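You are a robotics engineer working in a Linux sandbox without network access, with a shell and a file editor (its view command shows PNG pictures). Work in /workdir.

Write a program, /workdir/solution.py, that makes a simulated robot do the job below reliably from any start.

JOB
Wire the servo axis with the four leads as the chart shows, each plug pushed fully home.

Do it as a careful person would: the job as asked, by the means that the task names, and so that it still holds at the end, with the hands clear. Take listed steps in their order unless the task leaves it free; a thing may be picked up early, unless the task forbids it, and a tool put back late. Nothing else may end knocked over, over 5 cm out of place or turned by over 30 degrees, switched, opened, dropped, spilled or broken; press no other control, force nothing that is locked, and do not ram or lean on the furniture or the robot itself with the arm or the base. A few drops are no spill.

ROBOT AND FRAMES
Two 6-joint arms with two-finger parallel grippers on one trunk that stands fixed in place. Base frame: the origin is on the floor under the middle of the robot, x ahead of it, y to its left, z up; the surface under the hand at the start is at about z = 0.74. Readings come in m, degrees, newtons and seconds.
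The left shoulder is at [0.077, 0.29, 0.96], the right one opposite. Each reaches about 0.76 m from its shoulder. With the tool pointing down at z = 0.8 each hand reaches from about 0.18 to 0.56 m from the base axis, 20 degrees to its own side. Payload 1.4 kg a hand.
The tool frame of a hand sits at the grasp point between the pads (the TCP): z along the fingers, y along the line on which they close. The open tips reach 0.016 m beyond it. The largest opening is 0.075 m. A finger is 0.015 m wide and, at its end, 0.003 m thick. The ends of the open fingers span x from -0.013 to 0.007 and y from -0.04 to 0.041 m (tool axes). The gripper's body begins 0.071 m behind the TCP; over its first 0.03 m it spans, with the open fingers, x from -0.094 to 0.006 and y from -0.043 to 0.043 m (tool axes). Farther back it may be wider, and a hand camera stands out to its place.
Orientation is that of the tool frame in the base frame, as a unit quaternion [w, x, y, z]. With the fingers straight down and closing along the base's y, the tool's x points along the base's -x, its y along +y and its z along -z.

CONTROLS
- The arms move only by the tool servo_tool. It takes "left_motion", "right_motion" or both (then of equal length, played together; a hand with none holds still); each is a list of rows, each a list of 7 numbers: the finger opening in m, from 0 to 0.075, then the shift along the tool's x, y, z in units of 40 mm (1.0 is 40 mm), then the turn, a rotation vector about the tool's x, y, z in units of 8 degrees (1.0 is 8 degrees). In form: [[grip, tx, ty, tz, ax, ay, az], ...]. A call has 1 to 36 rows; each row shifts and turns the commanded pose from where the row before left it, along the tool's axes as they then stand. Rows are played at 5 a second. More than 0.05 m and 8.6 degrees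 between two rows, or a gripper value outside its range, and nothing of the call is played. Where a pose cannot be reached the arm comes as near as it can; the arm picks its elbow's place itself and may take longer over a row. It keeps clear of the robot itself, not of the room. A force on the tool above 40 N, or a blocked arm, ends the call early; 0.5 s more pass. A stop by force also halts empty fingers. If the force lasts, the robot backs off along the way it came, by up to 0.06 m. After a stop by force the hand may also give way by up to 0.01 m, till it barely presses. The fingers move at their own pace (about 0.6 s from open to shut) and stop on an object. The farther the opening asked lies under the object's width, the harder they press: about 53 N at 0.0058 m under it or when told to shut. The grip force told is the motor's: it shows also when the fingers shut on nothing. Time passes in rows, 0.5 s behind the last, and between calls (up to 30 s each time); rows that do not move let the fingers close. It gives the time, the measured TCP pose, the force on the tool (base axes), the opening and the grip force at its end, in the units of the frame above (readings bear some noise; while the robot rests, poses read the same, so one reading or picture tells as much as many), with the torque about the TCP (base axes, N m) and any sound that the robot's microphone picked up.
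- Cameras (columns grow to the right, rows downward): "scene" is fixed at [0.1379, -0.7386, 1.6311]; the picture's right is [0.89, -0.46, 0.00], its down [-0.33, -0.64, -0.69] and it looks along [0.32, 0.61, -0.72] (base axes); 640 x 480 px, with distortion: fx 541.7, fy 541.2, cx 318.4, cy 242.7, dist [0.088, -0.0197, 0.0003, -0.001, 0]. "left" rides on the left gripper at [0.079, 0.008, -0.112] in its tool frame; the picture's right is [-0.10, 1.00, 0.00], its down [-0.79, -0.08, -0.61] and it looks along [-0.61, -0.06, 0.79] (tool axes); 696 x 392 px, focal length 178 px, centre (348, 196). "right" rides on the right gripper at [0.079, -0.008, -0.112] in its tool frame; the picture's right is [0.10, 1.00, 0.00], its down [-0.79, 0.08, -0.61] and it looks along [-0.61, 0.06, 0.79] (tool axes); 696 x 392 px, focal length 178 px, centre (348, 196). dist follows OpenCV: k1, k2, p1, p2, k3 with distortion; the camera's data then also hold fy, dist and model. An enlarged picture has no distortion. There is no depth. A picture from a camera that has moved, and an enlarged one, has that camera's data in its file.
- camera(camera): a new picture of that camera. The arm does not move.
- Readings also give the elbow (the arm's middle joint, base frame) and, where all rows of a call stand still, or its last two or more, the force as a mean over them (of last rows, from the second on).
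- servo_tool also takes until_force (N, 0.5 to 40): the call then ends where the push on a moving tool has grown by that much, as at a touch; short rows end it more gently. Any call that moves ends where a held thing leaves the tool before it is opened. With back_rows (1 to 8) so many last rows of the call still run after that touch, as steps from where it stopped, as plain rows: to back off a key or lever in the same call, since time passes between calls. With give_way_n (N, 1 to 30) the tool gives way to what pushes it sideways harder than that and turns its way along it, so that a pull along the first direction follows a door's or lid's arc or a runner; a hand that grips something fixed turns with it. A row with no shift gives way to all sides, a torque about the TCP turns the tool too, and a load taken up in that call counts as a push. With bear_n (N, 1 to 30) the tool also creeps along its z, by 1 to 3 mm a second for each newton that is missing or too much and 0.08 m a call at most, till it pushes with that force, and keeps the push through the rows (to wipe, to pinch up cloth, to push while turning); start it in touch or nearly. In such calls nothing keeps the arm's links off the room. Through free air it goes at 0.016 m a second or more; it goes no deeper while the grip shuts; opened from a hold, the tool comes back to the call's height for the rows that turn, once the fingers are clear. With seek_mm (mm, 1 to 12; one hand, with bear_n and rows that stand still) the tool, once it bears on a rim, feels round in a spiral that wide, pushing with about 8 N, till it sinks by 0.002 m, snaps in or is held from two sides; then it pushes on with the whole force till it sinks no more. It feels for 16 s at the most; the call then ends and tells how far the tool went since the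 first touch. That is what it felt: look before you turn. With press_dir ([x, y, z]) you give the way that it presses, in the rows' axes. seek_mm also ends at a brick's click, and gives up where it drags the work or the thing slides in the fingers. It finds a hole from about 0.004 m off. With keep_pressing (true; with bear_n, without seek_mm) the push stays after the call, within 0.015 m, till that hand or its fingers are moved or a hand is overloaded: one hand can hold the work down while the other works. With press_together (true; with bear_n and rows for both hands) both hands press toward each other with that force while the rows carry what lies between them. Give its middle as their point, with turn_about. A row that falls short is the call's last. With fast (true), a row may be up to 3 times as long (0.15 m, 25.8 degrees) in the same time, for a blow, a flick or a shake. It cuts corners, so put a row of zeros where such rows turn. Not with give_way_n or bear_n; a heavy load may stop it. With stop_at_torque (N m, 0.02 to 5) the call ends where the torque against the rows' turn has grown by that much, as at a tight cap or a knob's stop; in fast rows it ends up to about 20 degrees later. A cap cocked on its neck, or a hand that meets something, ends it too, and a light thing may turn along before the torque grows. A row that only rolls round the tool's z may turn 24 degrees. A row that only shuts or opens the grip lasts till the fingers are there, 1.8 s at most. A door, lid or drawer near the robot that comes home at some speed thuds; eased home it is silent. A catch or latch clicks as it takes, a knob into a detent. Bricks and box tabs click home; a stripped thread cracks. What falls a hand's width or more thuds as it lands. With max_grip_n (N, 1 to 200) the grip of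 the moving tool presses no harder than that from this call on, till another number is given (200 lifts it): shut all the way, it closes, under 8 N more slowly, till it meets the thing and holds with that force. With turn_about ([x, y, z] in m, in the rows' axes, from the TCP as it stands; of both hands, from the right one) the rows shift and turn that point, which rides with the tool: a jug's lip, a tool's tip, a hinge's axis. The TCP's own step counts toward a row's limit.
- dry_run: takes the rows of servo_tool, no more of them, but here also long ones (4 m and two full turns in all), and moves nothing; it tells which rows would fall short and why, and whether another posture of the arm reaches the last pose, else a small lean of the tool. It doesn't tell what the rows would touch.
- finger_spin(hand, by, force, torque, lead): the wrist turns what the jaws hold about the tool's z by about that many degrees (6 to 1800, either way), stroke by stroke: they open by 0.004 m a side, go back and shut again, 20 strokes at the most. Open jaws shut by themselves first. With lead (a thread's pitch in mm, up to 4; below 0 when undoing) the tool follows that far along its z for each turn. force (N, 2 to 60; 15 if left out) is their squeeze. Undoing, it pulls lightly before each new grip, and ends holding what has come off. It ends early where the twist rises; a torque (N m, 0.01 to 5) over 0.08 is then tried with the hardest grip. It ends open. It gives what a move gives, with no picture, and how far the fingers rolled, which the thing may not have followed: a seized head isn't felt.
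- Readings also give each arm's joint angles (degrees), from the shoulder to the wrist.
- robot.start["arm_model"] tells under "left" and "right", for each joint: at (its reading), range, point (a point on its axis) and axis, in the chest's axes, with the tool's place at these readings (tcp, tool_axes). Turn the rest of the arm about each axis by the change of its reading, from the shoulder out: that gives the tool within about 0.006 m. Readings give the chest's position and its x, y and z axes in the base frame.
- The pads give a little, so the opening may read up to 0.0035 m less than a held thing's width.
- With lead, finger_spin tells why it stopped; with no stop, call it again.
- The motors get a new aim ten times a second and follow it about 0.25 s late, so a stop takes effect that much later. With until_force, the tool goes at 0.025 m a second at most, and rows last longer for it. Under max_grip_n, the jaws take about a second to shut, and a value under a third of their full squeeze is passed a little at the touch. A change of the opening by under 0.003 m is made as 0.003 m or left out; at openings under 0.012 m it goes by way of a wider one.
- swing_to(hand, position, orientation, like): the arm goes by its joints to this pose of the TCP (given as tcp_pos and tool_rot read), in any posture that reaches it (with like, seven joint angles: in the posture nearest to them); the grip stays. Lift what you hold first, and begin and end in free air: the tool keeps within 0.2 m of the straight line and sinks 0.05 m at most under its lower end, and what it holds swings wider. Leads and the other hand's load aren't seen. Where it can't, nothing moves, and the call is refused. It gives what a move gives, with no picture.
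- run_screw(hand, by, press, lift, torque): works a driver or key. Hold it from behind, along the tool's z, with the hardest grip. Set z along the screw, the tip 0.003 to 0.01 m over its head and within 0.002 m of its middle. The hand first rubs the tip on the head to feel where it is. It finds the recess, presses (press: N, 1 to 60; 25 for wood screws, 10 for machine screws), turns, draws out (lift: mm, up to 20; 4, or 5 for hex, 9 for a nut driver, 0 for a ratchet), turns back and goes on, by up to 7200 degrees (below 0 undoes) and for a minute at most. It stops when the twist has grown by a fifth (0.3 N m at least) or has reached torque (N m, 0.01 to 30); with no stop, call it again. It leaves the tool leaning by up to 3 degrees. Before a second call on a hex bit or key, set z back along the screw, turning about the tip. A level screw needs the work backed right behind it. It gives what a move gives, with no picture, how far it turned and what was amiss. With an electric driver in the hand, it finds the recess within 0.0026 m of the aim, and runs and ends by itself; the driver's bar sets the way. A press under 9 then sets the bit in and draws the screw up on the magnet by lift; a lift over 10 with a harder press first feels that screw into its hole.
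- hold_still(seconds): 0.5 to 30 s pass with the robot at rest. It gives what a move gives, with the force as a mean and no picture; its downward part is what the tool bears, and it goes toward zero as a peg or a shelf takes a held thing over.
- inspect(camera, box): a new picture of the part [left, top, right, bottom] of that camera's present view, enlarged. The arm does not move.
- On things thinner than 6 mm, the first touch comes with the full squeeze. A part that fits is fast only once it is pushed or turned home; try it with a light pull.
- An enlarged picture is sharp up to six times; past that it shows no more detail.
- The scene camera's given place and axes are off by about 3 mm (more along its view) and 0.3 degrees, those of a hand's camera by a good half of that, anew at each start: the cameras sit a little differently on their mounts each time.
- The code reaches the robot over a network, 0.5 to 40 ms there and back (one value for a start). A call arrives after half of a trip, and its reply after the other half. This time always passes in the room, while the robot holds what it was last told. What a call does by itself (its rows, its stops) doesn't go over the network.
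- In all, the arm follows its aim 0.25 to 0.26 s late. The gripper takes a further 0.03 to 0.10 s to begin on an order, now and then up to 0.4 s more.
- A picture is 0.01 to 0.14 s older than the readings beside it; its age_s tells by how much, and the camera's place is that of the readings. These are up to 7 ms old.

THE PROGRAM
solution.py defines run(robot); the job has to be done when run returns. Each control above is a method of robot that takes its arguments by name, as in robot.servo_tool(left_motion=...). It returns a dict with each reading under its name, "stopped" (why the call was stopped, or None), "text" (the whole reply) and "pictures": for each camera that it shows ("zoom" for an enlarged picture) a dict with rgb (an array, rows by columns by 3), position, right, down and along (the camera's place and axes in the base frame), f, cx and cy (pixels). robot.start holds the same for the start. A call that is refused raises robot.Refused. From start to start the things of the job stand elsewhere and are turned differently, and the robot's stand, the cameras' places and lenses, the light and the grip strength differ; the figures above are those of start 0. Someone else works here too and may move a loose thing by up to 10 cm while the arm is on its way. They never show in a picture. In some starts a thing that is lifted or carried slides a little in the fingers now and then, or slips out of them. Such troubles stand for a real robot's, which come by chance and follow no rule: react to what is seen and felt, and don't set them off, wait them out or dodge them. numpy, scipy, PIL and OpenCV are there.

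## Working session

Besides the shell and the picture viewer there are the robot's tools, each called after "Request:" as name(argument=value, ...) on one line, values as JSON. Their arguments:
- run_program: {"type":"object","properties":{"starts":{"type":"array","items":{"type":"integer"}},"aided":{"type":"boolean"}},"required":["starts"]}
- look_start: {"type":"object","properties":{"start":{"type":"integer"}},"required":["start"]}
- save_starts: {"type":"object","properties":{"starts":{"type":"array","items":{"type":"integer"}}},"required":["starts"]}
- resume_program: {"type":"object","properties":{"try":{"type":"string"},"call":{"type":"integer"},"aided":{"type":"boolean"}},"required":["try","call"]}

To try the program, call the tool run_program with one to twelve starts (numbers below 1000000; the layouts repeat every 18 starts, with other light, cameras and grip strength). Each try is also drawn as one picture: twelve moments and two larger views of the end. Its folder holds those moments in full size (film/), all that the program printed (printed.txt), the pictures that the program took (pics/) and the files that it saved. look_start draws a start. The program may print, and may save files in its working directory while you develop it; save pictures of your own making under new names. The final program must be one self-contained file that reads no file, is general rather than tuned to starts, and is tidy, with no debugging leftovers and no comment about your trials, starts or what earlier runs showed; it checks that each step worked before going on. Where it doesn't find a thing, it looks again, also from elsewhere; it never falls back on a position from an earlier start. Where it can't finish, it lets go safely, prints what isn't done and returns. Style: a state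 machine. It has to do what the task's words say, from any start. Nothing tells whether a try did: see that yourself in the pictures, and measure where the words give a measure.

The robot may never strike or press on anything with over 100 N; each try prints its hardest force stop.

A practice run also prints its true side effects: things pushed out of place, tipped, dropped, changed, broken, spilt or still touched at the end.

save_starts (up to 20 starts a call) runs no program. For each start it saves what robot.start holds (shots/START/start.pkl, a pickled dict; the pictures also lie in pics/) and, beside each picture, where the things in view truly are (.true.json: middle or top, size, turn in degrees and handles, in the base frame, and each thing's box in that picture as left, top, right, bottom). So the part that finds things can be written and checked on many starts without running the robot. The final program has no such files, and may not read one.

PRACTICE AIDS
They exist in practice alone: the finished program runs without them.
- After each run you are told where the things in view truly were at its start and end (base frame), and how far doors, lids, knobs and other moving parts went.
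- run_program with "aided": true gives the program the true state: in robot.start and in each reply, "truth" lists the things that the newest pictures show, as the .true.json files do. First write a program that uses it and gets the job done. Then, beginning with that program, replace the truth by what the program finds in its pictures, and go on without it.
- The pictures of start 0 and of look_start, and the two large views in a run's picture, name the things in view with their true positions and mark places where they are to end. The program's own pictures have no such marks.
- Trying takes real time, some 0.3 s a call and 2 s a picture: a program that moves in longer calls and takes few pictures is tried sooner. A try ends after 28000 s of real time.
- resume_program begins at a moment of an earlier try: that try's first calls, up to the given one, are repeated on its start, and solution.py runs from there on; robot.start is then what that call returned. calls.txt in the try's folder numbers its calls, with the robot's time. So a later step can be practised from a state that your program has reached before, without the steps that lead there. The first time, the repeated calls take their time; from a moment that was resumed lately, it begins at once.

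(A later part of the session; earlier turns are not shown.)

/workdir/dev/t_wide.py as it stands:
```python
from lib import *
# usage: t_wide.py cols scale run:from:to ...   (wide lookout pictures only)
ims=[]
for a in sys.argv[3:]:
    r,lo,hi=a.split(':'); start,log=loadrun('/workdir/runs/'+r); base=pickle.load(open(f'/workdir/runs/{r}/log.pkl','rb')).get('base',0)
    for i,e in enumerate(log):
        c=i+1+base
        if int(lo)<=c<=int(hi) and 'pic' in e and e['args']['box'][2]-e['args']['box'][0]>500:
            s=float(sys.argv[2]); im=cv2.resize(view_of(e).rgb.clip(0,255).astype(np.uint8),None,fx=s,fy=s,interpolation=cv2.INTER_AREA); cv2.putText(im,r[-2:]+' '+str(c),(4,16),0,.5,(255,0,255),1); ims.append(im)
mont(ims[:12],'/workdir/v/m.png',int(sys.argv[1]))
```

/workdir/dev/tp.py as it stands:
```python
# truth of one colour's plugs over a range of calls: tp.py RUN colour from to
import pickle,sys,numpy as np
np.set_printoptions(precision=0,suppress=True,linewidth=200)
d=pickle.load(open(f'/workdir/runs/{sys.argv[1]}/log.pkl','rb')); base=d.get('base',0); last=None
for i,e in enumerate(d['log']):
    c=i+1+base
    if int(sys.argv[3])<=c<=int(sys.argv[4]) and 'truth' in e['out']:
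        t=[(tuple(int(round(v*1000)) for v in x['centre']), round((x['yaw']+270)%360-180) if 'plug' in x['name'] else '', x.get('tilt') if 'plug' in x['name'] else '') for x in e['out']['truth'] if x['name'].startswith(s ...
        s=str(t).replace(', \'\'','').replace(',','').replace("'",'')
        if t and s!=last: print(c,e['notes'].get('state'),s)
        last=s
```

```bash
cd /workdir/dev; python3 t_wide.py 3 0.9 040_start310:30:225; cd ..; python3 dev/tp.py 040_start310 yellow 1 170 | cut -c1-140; python3 dev/tp.py 040_start310 orange 1 260 | cut -c1-140
```

```text
1 survey [((408 -400 744)) ((335 -490 747) -100 90) ((424 -506 747) -100 90)]
45 grip [((408 -400 744)) ((335 -490 747) -100 90) ((423 -506 748) -101 90)]
46 grip [((407 -401 751)) ((335 -490 747) -101 90) ((420 -505 777) -101 90)]
48 carry_over [((352 -197 752)) ((217 -273 735) 9 77) ((432 -123 785) -1 90)]
51 enter [((358 -197 756)) ((217 -273 735) 9 76) ((455 -121 793) 0 90)]
53 enter [((359 -200 753)) ((217 -272 735) 8 76) ((456 -122 785) 0 90)]
55 push [((360 -200 753)) ((217 -272 735) 8 76) ((457 -122 785) 0 90)]
57 push [((360 -200 753)) ((217 -272 735) 8 76) ((459 -122 785) 0 90)]
59 push [((360 -200 753)) ((217 -272 735) 8 76) ((460 -122 785) 0 90)]
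61 push [((361 -200 753)) ((217 -272 735) 8 76) ((464 -122 785) 0 90)]
64 release [((361 -200 754)) ((217 -272 735) 8 76) ((464 -122 785) 0 90)]
91 drag [((362 -200 753)) ((217 -273 735) 9 77) ((464 -122 785) 0 90)]
92 haul [((403 -216 756)) ((300 -340 748) 35 86) ((464 -122 785) 0 90)]
93 let_go [((403 -215 754)) ((301 -339 747) 35 90) ((464 -122 785) 0 90)]
101 grip [((403 -215 754)) ((301 -340 747) 35 90) ((464 -122 785) 0 90)]
102 grip [((400 -215 763)) ((299 -340 780) 35 90) ((464 -122 785) 0 90)]
104 put_down [((420 -179 760)) ((382 -302 775) 104 91) ((464 -122 785) 0 90)]
105 put_down [((421 -180 758)) ((384 -302 751) 104 91) ((463 -122 785) 0 90)]
106 let_go [((423 -187 753)) ((376 -325 747) 86 90) ((463 -122 785) 0 90)]
107 let_go [((427 -192 753)) ((365 -334 747) 66 90) ((463 -122 785) 0 90)]
114 grip [((427 -192 753)) ((364 -333 748) 65 90) ((463 -122 785) 0 90)]
115 grip [((427 -195 762)) ((362 -333 779) 65 90) ((463 -122 785) 0 90)]
117 put_down [((403 -146 759)) ((377 -189 775) 149 90) ((463 -122 785) 0 90)]
118 put_down [((404 -147 751)) ((378 -188 749) 149 90) ((463 -122 785) 0 90)]
119 shift_grip [((408 -146 751)) ((379 -188 747) 142 90) ((463 -122 785) 0 90)]
120 shift_grip [((408 -146 749)) ((375 -186 752) 142 102) ((463 -122 785) 0 90)]
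121 shift_grip [((408 -146 749)) ((375 -186 752) 141 101) ((463 -122 785) 0 90)]
123 grip [((407 -147 749)) ((377 -187 751) 148 100) ((463 -122 785) 0 90)]
124 grip [((403 -149 759)) ((372 -190 780) 148 99) ((463 -122 785) 0 90)]
126 put_down [((427 -204 760)) ((404 -341 774) 112 90) ((463 -122 785) 0 90)]
127 put_down [((429 -202 753)) ((405 -341 749) 112 90) ((463 -122 785) 0 90)]
128 shift_grip [((428 -202 753)) ((407 -337 748) 117 88) ((463 -122 785) 0 90)]
129 shift_grip [((428 -201 753)) ((405 -337 748) 117 88) ((463 -122 785) 0 90)]
130 shift_grip [((428 -201 753)) ((405 -336 748) 117 88) ((463 -122 785) 0 90)]
131 shift_grip [((428 -201 753)) ((404 -336 748) 117 87) ((463 -122 785) 0 90)]
132 shift_grip [((428 -201 753)) ((404 -336 748) 117 88) ((463 -122 785) 0 90)]
133 grip [((428 -200 753)) ((401 -336 748) 112 87) ((463 -122 785) 0 90)]
134 grip [((420 -201 761)) ((387 -331 774) 112 85) ((463 -122 785) 0 90)]
136 put_down [((429 -191 761)) ((401 -301 774) 110 90) ((463 -122 785) 0 90)]
137 put_down [((430 -191 752)) ((401 -301 748) 110 90) ((463 -122 785) 0 90)]
138 shift_grip [((426 -189 751)) ((403 -306 748) 118 90) ((463 -122 785) 0 90)]
139 shift_grip [((427 -189 749)) ((403 -305 751) 118 99) ((463 -122 785) 0 90)]
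140 shift_grip [((427 -189 749)) ((403 -305 750) 118 99) ((463 -122 785) 0 90)]
141 shift_grip [((427 -189 750)) ((403 -305 750) 118 97) ((463 -122 785) 0 90)]
142 shift_grip [((427 -189 750)) ((403 -305 750) 117 96) ((463 -122 785) 0 90)]
143 grip [((428 -190 750)) ((402 -307 750) 113 96) ((463 -122 785) 0 90)]
144 grip [((427 -188 759)) ((399 -302 776) 113 94) ((463 -122 785) 0 90)]
146 carry_over [((422 -172 764)) ((430 -225 785) -180 90) ((463 -122 785) 0 90)]
148 align [((422 -172 764)) ((430 -225 784) -180 90) ((463 -122 785) 0 90)]
149 enter [((428 -173 770)) ((454 -225 795) -179 90) ((463 -122 785) 0 90)]
151 enter [((427 -173 766)) ((455 -225 785) -179 90) ((463 -122 785) 0 90)]
153 enter [((428 -173 766)) ((456 -225 785) -179 90) ((463 -122 785) 0 90)]
157 push [((428 -173 766)) ((458 -225 785) -179 90) ((463 -122 785) 0 90)]
159 push [((428 -173 766)) ((459 -225 785) -179 90) ((463 -122 785) 0 90)]
161 push [((429 -173 766)) ((463 -225 785) -180 90) ((463 -122 785) 0 90)]
163 release [((429 -173 767)) ((463 -225 785) -180 90) ((463 -122 785) 0 90)]
1 survey [((544 -318 745)) ((438 -373 750) -108 89) ((525 -399 750) -107 90)]
45 grip [((544 -318 745)) ((438 -373 750) -108 90) ((525 -399 750) -107 90)]
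46 grip [((544 -318 745)) ((438 -373 750) -109 88) ((525 -399 750) -107 90)]
48 carry_over [((484 -321 745)) ((355 -246 750) -179 90) ((478 -445 750) -91 90)]
93 let_go [((484 -321 744)) ((355 -247 750) -178 90) ((478 -445 750) -91 90)]
101 grip [((484 -321 745)) ((355 -247 750) -178 90) ((478 -445 750) -91 90)]
102 grip [((484 -321 745)) ((355 -247 750) -178 90) ((478 -445 750) -90 90)]
105 put_down [((484 -321 744)) ((355 -248 750) -178 90) ((478 -445 750) -90 90)]
106 let_go [((484 -321 745)) ((355 -248 750) -177 90) ((478 -445 750) -90 90)]
138 shift_grip [((482 -323 745)) ((352 -272 750) -162 90) ((476 -444 750) -89 90)]
139 shift_grip [((483 -324 745)) ((352 -272 750) -162 90) ((476 -444 750) -89 90)]
143 grip [((483 -324 745)) ((352 -272 750) -162 90) ((476 -444 750) -90 90)]
144 grip [((483 -324 745)) ((352 -269 750) -165 90) ((476 -444 750) -90 90)]
177 grip [((483 -324 745)) ((352 -269 750) -165 90) ((475 -444 750) -91 90)]
178 grip [((481 -324 756)) ((352 -268 750) -165 90) ((470 -443 780) -91 90)]
180 draw_out [((297 -330 765)) ((208 -319 643) -125 9) ((407 -427 802) -46 90)]
181 put_down [((262 -355 719)) ((239 -373 569) -100 27) ((385 -335 776) 44 90)]
182 put_down [((261 -355 711)) ((236 -369 567) -92 26) ((385 -334 750) 45 90)]
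183 shift_grip [((260 -351 695)) ((261 -348 543) -96 32) ((379 -340 752) 41 100)]
184 shift_grip [((257 -358 695)) ((246 -373 543) -89 26) ((374 -343 752) 37 99)]
185 shift_grip [((257 -358 695)) ((249 -371 543) -90 27) ((374 -343 752) 37 99)]
186 shift_grip [((258 -357 695)) ((251 -367 543) -90 28) ((374 -343 752) 37 99)]
187 shift_grip [((258 -356 695)) ((251 -365 542) -90 28) ((374 -343 752) 37 99)]
188 let_go [((256 -358 683)) ((259 -366 525) -88 28) ((368 -345 752) 32 99)]
189 let_go [((256 -359 683)) ((258 -368 525) -87 27) ((368 -348 752) 29 99)]
190 find [((257 -358 683)) ((263 -364 525) -88 29) ((368 -348 751) 28 96)]
199 grip [((257 -358 683)) ((262 -365 525) -89 29) ((371 -354 751) 21 96)]
200 grip [((259 -354 689)) ((271 -363 525) -97 29) ((365 -353 776) 20 95)]
202 carry_over [((284 -159 757)) ((237 -192 625) -82 22) ((426 -166 784) 2 90)]
203 align [((284 -159 757)) ((237 -191 625) -82 22) ((426 -166 784) 2 90)]
204 align [((284 -159 757)) ((235 -185 624) -82 21) ((426 -166 784) 2 90)]
205 enter [((293 -160 758)) ((225 -187 628) -92 18) ((452 -164 795) 0 90)]
207 enter [((294 -161 755)) ((224 -187 628) -91 18) ((454 -165 785) 0 90)]
208 enter [((294 -161 755)) ((224 -186 628) -91 18) ((454 -165 785) 0 90)]
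209 push [((295 -161 755)) ((223 -186 628) -91 18) ((455 -165 785) 1 90)]
211 push [((296 -162 754)) ((223 -186 628) -91 18) ((459 -165 785) 1 90)]
213 push [((297 -162 754)) ((223 -186 628) -91 18) ((460 -165 785) 1 90)]
215 push [((302 -159 759)) ((222 -185 637) -91 16) ((464 -165 785) 1 90)]
217 release [((302 -159 759)) ((222 -185 637) -91 16) ((464 -165 785) 1 89)]
257 drag [((302 -158 757)) ((222 -187 638) -93 16) ((464 -165 785) 1 90)]
258 drag [((303 -155 757)) ((220 -190 642) -92 15) ((464 -165 785) 0 90)]
259 haul [((315 -169 799)) ((240 -182 688) -86 11) ((463 -165 786) -3 87)]
260 let_go [((308 -152 770)) ((236 -177 652) -88 16) ((463 -165 786) -2 88)]
```

View /workdir/v/m.png

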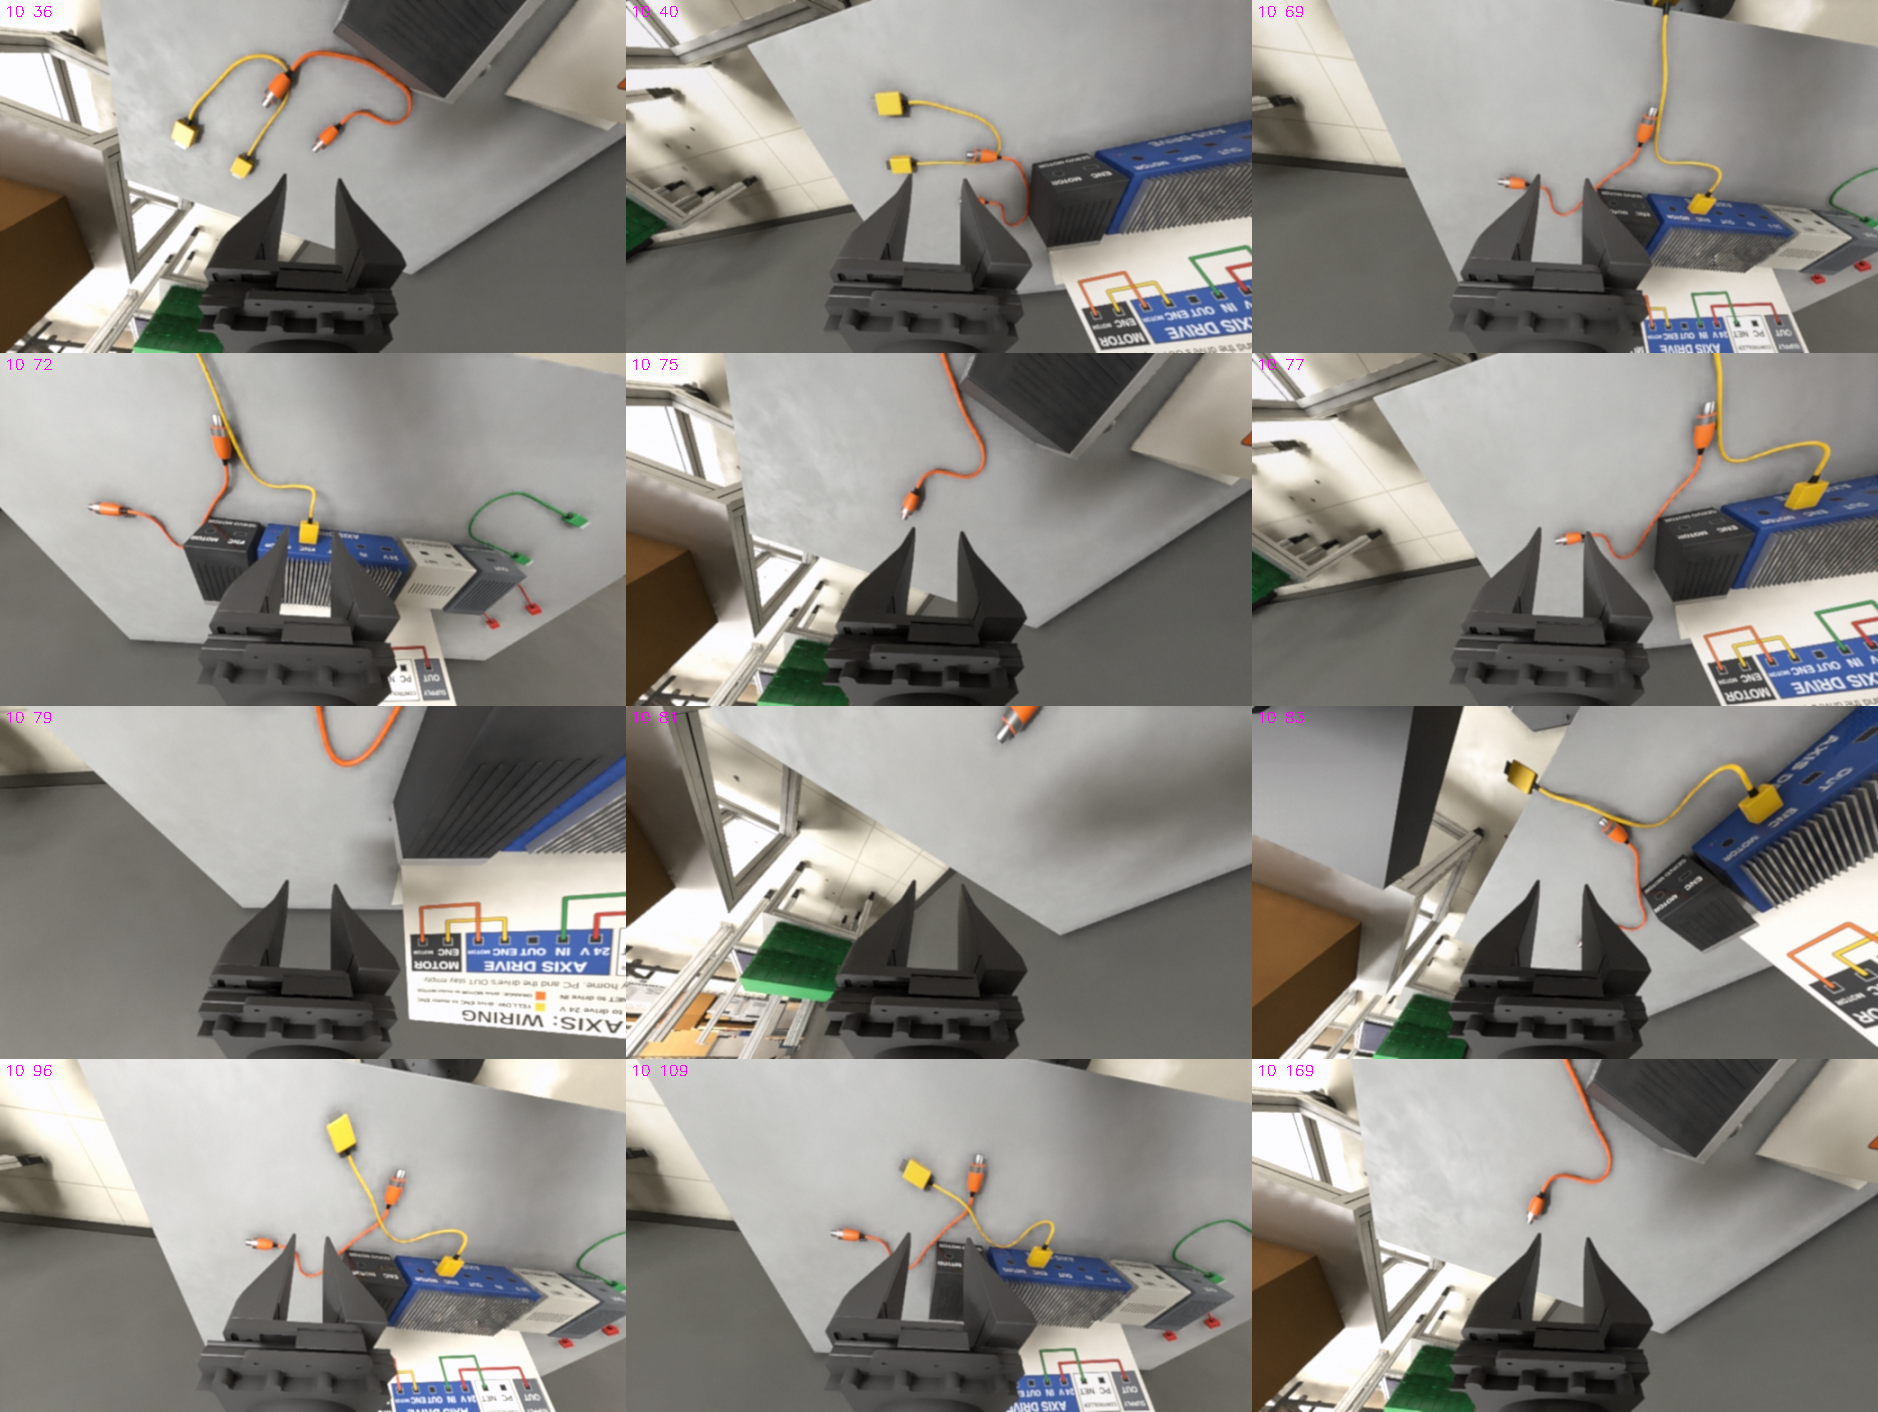

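```bash
cd /workdir/dev; python3 t_wide.py 4 0.68 040_start320:30:300; cd ..; python3 dev/tp.py 040_start320 yellow 1 300 | grep -v -e enter -e push | cut -c1-140; python3 dev/tp.py 040_start320 orange 1 300 | grep -v -e enter -e push | cut -c1-140
```

```text
1 survey [((539 -427 743)) ((462 -508 747) -110 90) ((546 -539 747) -110 90)]
42 grip [((539 -427 743)) ((462 -508 748) -110 90) ((546 -539 747) -110 90)]
43 grip [((537 -428 752)) ((459 -508 776) -110 90) ((546 -539 747) -110 90)]
45 put_down [((422 -388 751)) ((326 -449 774) -90 90) ((513 -508 747) -69 90)]
46 put_down [((423 -387 744)) ((328 -449 748) -90 90) ((513 -508 747) -69 90)]
47 let_go [((435 -389 743)) ((324 -455 747) -121 90) ((509 -506 747) -75 90)]
56 grip [((435 -389 743)) ((324 -455 747) -121 90) ((509 -506 748) -76 91)]
57 grip [((435 -390 750)) ((324 -455 747) -121 90) ((505 -505 776) -76 91)]
59 draw_out [((385 -395 759)) ((322 -450 747) -108 90) ((408 -492 801) -38 89)]
60 carry_over [((380 -225 752)) ((293 -364 749) 43 93) ((430 -124 785) 0 90)]
73 release [((392 -226 752)) ((292 -364 747) 44 90) ((463 -122 785) 0 90)]
84 grip [((391 -226 752)) ((292 -363 748) 44 90) ((463 -122 785) 0 90)]
85 grip [((389 -228 761)) ((290 -362 781) 44 90) ((463 -122 785) 0 90)]
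87 put_down [((410 -170 756)) ((362 -225 777) 119 98) ((463 -122 785) 0 90)]
88 put_down [((411 -168 755)) ((363 -217 769) 119 96) ((463 -122 785) 0 90)]
89 shift_grip [((411 -170 757)) ((363 -225 764) 117 79) ((463 -122 785) 0 90)]
90 shift_grip [((411 -169 754)) ((359 -217 772) 111 105) ((463 -122 785) 0 90)]
91 shift_grip [((411 -169 754)) ((359 -216 772) 110 105) ((463 -122 785) 0 90)]
92 shift_grip [((411 -168 754)) ((359 -213 772) 109 105) ((463 -122 785) 0 90)]
93 shift_grip [((412 -167 754)) ((360 -212 772) 109 104) ((463 -122 785) 0 90)]
94 grip [((411 -168 754)) ((362 -211 772) 115 107) ((463 -122 785) 0 90)]
95 grip [((410 -165 761)) ((362 -211 803) 116 107) ((463 -122 785) 0 90)]
97 carry_over [((419 -173 763)) ((425 -224 810) 177 107) ((463 -122 785) 0 90)]
99 put_down [((402 -156 758)) ((372 -185 799) 147 107) ((463 -122 785) 0 90)]
100 put_down [((403 -156 753)) ((373 -184 776) 147 108) ((463 -122 785) 0 90)]
101 let_go [((404 -153 751)) ((354 -177 755) 113 103) ((463 -122 785) 0 90)]
102 let_go [((401 -155 753)) ((298 -173 751) 56 90) ((463 -122 785) 0 90)]
111 grip [((400 -155 752)) ((298 -172 748) 56 89) ((463 -122 785) 0 90)]
112 grip [((396 -155 759)) ((296 -174 781) 56 89) ((463 -122 785) 0 90)]
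114 put_down [((426 -184 758)) ((400 -299 774) 104 91) ((463 -122 785) 0 90)]
115 put_down [((427 -183 754)) ((401 -300 749) 105 91) ((463 -122 785) 0 90)]
116 let_go [((424 -185 755)) ((397 -297 750) 123 79) ((463 -122 785) 0 90)]
124 grip [((424 -185 755)) ((396 -298 750) 122 79) ((463 -122 785) 0 90)]
125 grip [((419 -189 762)) ((394 -299 781) 122 79) ((463 -122 785) 0 90)]
127 carry_over [((420 -177 759)) ((428 -225 785) -179 90) ((463 -122 785) 0 90)]
141 release [((430 -177 760)) ((462 -226 785) -178 90) ((463 -122 785) 0 90)]
157 put_down [((426 -179 761)) ((462 -226 785) -178 90) ((463 -122 785) 0 90)]
159 shift_grip [((429 -175 760)) ((462 -226 785) -178 90) ((463 -122 785) 0 90)]
160 shift_grip [((429 -176 760)) ((462 -226 785) -178 90) ((463 -122 785) 0 90)]
161 grip [((428 -178 760)) ((462 -226 785) -178 90) ((463 -122 785) 0 90)]
162 grip [((428 -180 761)) ((462 -226 785) -178 90) ((463 -122 785) 0 90)]
164 put_down [((430 -169 759)) ((462 -226 785) -178 90) ((463 -122 785) 0 90)]
165 put_down [((430 -168 760)) ((462 -226 785) -178 90) ((463 -122 785) 0 90)]
170 grip [((429 -170 760)) ((462 -226 785) -178 90) ((463 -122 785) 0 90)]
172 put_down [((430 -169 759)) ((462 -226 785) -178 90) ((463 -122 785) 0 90)]
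174 shift_grip [((430 -168 759)) ((462 -226 785) -178 90) ((463 -122 785) 0 90)]
180 carry_over [((430 -166 759)) ((462 -224 784) 177 94) ((463 -122 785) 0 90)]
196 release [((430 -168 759)) ((462 -226 784) -179 94) ((463 -122 785) 0 90)]
197 release [((430 -168 759)) ((462 -225 784) -179 94) ((463 -122 785) 0 90)]
206 grip [((430 -168 759)) ((462 -226 784) -179 94) ((463 -122 785) 0 90)]
207 grip [((429 -168 764)) ((462 -226 784) -178 93) ((463 -122 785) 0 90)]
209 put_down [((410 -195 762)) ((462 -227 785) -175 91) ((463 -122 785) 0 90)]
210 put_down [((412 -193 761)) ((462 -227 785) -175 91) ((463 -122 785) 0 90)]
211 let_go [((425 -177 760)) ((462 -226 785) -176 91) ((463 -122 785) 0 90)]
220 grip [((421 -180 762)) ((462 -226 785) -176 91) ((463 -122 785) 0 90)]
222 put_down [((403 -193 763)) ((462 -226 785) -176 91) ((463 -122 785) 0 90)]
223 put_down [((404 -192 762)) ((462 -226 785) -176 91) ((463 -122 785) 0 90)]
224 shift_grip [((405 -191 763)) ((462 -226 785) -176 91) ((463 -122 785) 0 90)]
225 shift_grip [((406 -189 763)) ((462 -226 785) -176 91) ((463 -122 785) 0 90)]
228 grip [((401 -193 765)) ((462 -226 785) -176 91) ((463 -122 785) 0 90)]
230 put_down [((408 -203 763)) ((462 -227 785) -175 91) ((463 -122 785) 0 90)]
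232 shift_grip [((411 -199 762)) ((462 -227 785) -175 91) ((463 -122 785) 0 90)]
233 shift_grip [((414 -188 762)) ((462 -226 785) -176 91) ((463 -122 785) 0 90)]
234 shift_grip [((413 -187 762)) ((462 -226 785) -176 91) ((463 -122 785) 0 90)]
241 drag [((413 -187 762)) ((462 -226 785) -176 90) ((463 -122 785) 0 90)]
252 drag [((413 -186 762)) ((462 -226 785) -176 90) ((463 -122 785) 0 90)]
253 haul [((406 -214 767)) ((458 -318 750) 140 87) ((463 -122 785) 0 90)]
254 haul [((411 -213 758)) ((470 -306 749) 151 95) ((463 -122 785) 0 90)]
255 let_go [((407 -207 755)) ((455 -296 749) 153 95) ((463 -122 785) 0 90)]
262 drag [((407 -207 755)) ((456 -296 749) 153 95) ((463 -122 785) 0 90)]
264 drag [((407 -207 755)) ((456 -296 749) 153 94) ((463 -122 785) 0 90)]
265 haul [((419 -222 785)) ((466 -319 756) 161 55) ((463 -122 785) 0 90)]
266 let_go [((414 -214 772)) ((465 -315 755) 152 72) ((463 -122 785) 0 90)]
267 let_go [((396 -208 756)) ((434 -308 748) 142 93) ((463 -122 785) 0 90)]
268 find [((396 -208 756)) ((434 -308 748) 142 92) ((463 -122 785) 0 90)]
274 grip [((397 -208 757)) ((433 -308 748) 141 91) ((463 -122 785) 0 90)]
275 grip [((397 -207 759)) ((432 -308 747) 140 90) ((463 -122 785) 0 90)]
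277 carry_over [((397 -207 758)) ((432 -307 747) 139 90) ((463 -122 785) 0 90)]
295 release [((401 -208 759)) ((443 -305 748) 142 90) ((463 -122 785) 0 90)]
1 survey [((577 -315 745)) ((551 -408 750) -76 90) ((638 -386 750) -76 90)]
45 put_down [((557 -316 745)) ((458 -405 750) -121 90) ((638 -389 750) -69 90)]
57 grip [((557 -316 745)) ((459 -405 750) -122 90) ((638 -389 750) -68 90)]
59 draw_out [((509 -330 745)) ((405 -418 750) -121 88) ((625 -392 750) -41 90)]
60 carry_over [((459 -294 745)) ((355 -324 750) -131 90) ((505 -414 750) -81 90)]
85 grip [((457 -295 746)) ((344 -323 751) -138 84) ((505 -414 750) -81 90)]
87 put_down [((459 -278 745)) ((337 -214 751) 174 87) ((473 -419 750) -91 90)]
88 put_down [((460 -277 745)) ((337 -210 750) 174 90) ((473 -419 750) -91 90)]
89 shift_grip [((460 -277 745)) ((337 -210 750) 169 91) ((473 -419 750) -91 90)]
90 shift_grip [((460 -278 745)) ((340 -197 750) 151 92) ((473 -419 750) -91 90)]
91 shift_grip [((460 -278 745)) ((340 -196 750) 152 93) ((473 -419 750) -91 90)]
92 shift_grip [((460 -277 745)) ((340 -192 750) 152 90) ((473 -419 750) -91 90)]
93 shift_grip [((460 -277 745)) ((341 -190 750) 152 90) ((473 -419 750) -91 90)]
94 grip [((460 -277 745)) ((341 -187 750) 147 90) ((473 -419 750) -91 90)]
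95 grip [((455 -272 746)) ((335 -195 751) 162 83) ((456 -409 750) -100 90)]
97 carry_over [((455 -268 745)) ((349 -223 750) -175 88) ((422 -394 750) -116 90)]
99 put_down [((439 -260 745)) ((322 -191 750) 170 88) ((420 -389 750) -113 90)]
100 put_down [((441 -260 745)) ((325 -193 750) 170 89) ((420 -389 750) -113 90)]
101 let_go [((439 -261 745)) ((322 -209 750) -180 88) ((420 -389 750) -112 90)]
102 let_go [((439 -261 745)) ((322 -209 750) 179 90) ((420 -389 750) -112 90)]
112 grip [((435 -260 745)) ((315 -210 750) -180 88) ((420 -388 750) -111 90)]
114 put_down [((456 -273 745)) ((359 -246 750) -164 88) ((410 -386 750) -126 90)]
115 put_down [((456 -272 745)) ((360 -246 750) -163 90) ((410 -386 750) -126 90)]
116 let_go [((455 -273 745)) ((356 -247 750) -165 88) ((410 -386 750) -126 90)]
125 grip [((451 -278 746)) ((348 -254 752) -165 80) ((410 -386 750) -128 90)]
127 carry_over [((449 -271 745)) ((345 -243 751) -163 87) ((409 -384 750) -126 90)]
155 grip [((452 -269 758)) ((352 -238 751) -166 86) ((405 -383 780) -126 90)]
157 put_down [((391 -276 755)) ((337 -199 751) 167 86) ((390 -367 775) 14 92)]
158 put_down [((391 -277 746)) ((337 -200 751) 167 86) ((389 -367 750) 14 92)]
159 shift_grip [((400 -269 746)) ((345 -198 751) 170 87) ((394 -367 750) 2 90)]
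160 shift_grip [((397 -271 745)) ((344 -198 751) 169 87) ((385 -370 756) -2 104)]
161 grip [((395 -278 745)) ((343 -197 751) 165 87) ((388 -369 758) 12 103)]
162 grip [((391 -279 756)) ((342 -195 751) 163 87) ((383 -367 788) 12 102)]
164 put_down [((402 -248 753)) ((349 -194 750) 169 88) ((389 -294 778) 44 90)]
165 put_down [((403 -246 746)) ((350 -194 751) 171 87) ((390 -294 754) 44 90)]
166 shift_grip [((402 -245 745)) ((350 -195 751) 172 87) ((388 -298 751) 36 93)]
168 shift_grip [((399 -245 745)) ((350 -195 751) 173 87) ((383 -299 751) 35 92)]
169 grip [((399 -246 745)) ((350 -195 751) 173 87) ((384 -297 751) 45 93)]
170 grip [((395 -248 761)) ((347 -194 751) 172 85) ((379 -298 784) 45 92)]
172 put_down [((419 -239 754)) ((354 -200 750) 175 88) ((394 -315 775) -30 89)]
173 put_down [((419 -239 745)) ((354 -200 750) 175 88) ((394 -315 751) -30 89)]
174 shift_grip [((419 -238 746)) ((355 -200 750) 176 88) ((393 -316 750) -29 90)]
175 shift_grip [((417 -236 746)) ((355 -200 750) 177 88) ((389 -313 750) -30 90)]
176 shift_grip [((417 -236 746)) ((355 -201 750) 177 88) ((388 -313 750) -30 90)]
177 grip [((417 -236 745)) ((355 -201 750) 177 88) ((389 -311 750) -29 91)]
178 grip [((415 -234 759)) ((356 -201 750) 178 88) ((386 -311 784) -29 90)]
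180 carry_over [((423 -191 765)) ((355 -198 750) -178 88) ((428 -170 787) -1 90)]
195 release [((437 -190 764)) ((355 -199 750) -178 88) ((464 -165 785) 0 89)]
196 release [((438 -192 764)) ((356 -199 751) 179 88) ((464 -165 785) 0 89)]
197 release [((437 -191 765)) ((355 -199 751) 179 87) ((464 -165 785) 0 89)]
206 grip [((437 -191 765)) ((356 -201 750) -180 87) ((464 -165 785) 0 89)]
207 grip [((432 -192 770)) ((351 -203 782) -180 88) ((464 -165 785) 0 89)]
209 put_down [((415 -222 769)) ((387 -341 776) -91 89) ((464 -165 785) 0 89)]
210 put_down [((416 -222 765)) ((389 -342 751) -91 89) ((464 -165 785) 0 89)]
211 let_go [((423 -206 766)) ((372 -298 751) -119 84) ((464 -165 785) 0 89)]
219 grip [((423 -206 766)) ((370 -297 751) -119 84) ((464 -165 785) 0 89)]
220 grip [((421 -207 771)) ((367 -296 783) -119 84) ((464 -165 785) 0 89)]
222 put_down [((405 -216 765)) ((402 -308 781) -32 95) ((464 -165 785) 0 89)]
223 put_down [((403 -217 762)) ((401 -308 755) -32 95) ((464 -165 785) 0 89)]
224 shift_grip [((405 -215 764)) ((402 -310 752) -35 74) ((464 -165 785) 0 89)]
225 shift_grip [((405 -214 764)) ((402 -309 756) -44 81) ((464 -165 785) 0 89)]
226 shift_grip [((405 -214 764)) ((399 -309 754) -43 80) ((464 -165 785) 0 89)]
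227 grip [((405 -214 763)) ((400 -309 754) -41 81) ((464 -165 785) 0 89)]
228 grip [((402 -214 767)) ((396 -310 786) -40 80) ((464 -165 785) 0 89)]
230 put_down [((404 -236 764)) ((404 -380 777) -65 80) ((464 -165 785) 0 89)]
231 put_down [((404 -236 760)) ((406 -381 756) -65 80) ((464 -165 785) 0 89)]
232 shift_grip [((405 -230 759)) ((397 -367 752) -64 78) ((464 -165 785) 0 89)]
233 shift_grip [((418 -205 766)) ((457 -281 755) 30 64) ((464 -165 785) 0 89)]
234 shift_grip [((422 -193 761)) ((460 -256 752) 109 78) ((464 -165 785) 0 89)]
250 drag [((422 -190 757)) ((460 -254 751) 113 84) ((464 -165 785) 0 89)]
252 drag [((422 -187 757)) ((460 -237 751) 115 85) ((464 -165 785) 0 89)]
253 haul [((409 -289 786)) ((437 -276 757) -170 59) ((463 -168 785) 8 90)]
254 haul [((410 -289 765)) ((443 -265 752) -147 80) ((463 -168 785) 9 91)]
255 let_go [((396 -245 759)) ((446 -231 752) -158 80) ((463 -166 785) 3 90)]
263 drag [((396 -245 759)) ((446 -232 752) -158 80) ((463 -166 785) 3 90)]
264 drag [((396 -245 760)) ((446 -231 752) -159 79) ((463 -166 785) 3 90)]
265 haul [((429 -271 824)) ((428 -284 764) 154 17) ((462 -167 786) 6 86)]
266 let_go [((416 -259 815)) ((424 -277 763) 154 3) ((462 -166 786) 3 88)]
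267 let_go [((363 -252 774)) ((416 -274 753) 153 70) ((462 -166 785) 3 89)]
268 find [((363 -252 773)) ((417 -274 753) 153 70) ((462 -166 785) 3 89)]
274 grip [((363 -253 771)) ((417 -276 753) 154 71) ((462 -166 785) 3 89)]
275 grip [((360 -253 788)) ((413 -275 783) 153 71) ((462 -166 785) 3 89)]
277 carry_over [((367 -253 776)) ((426 -280 786) 179 89) ((462 -166 785) 2 89)]
296 release [((390 -251 775)) ((464 -270 786) 178 88) ((462 -166 785) 2 89)]
```

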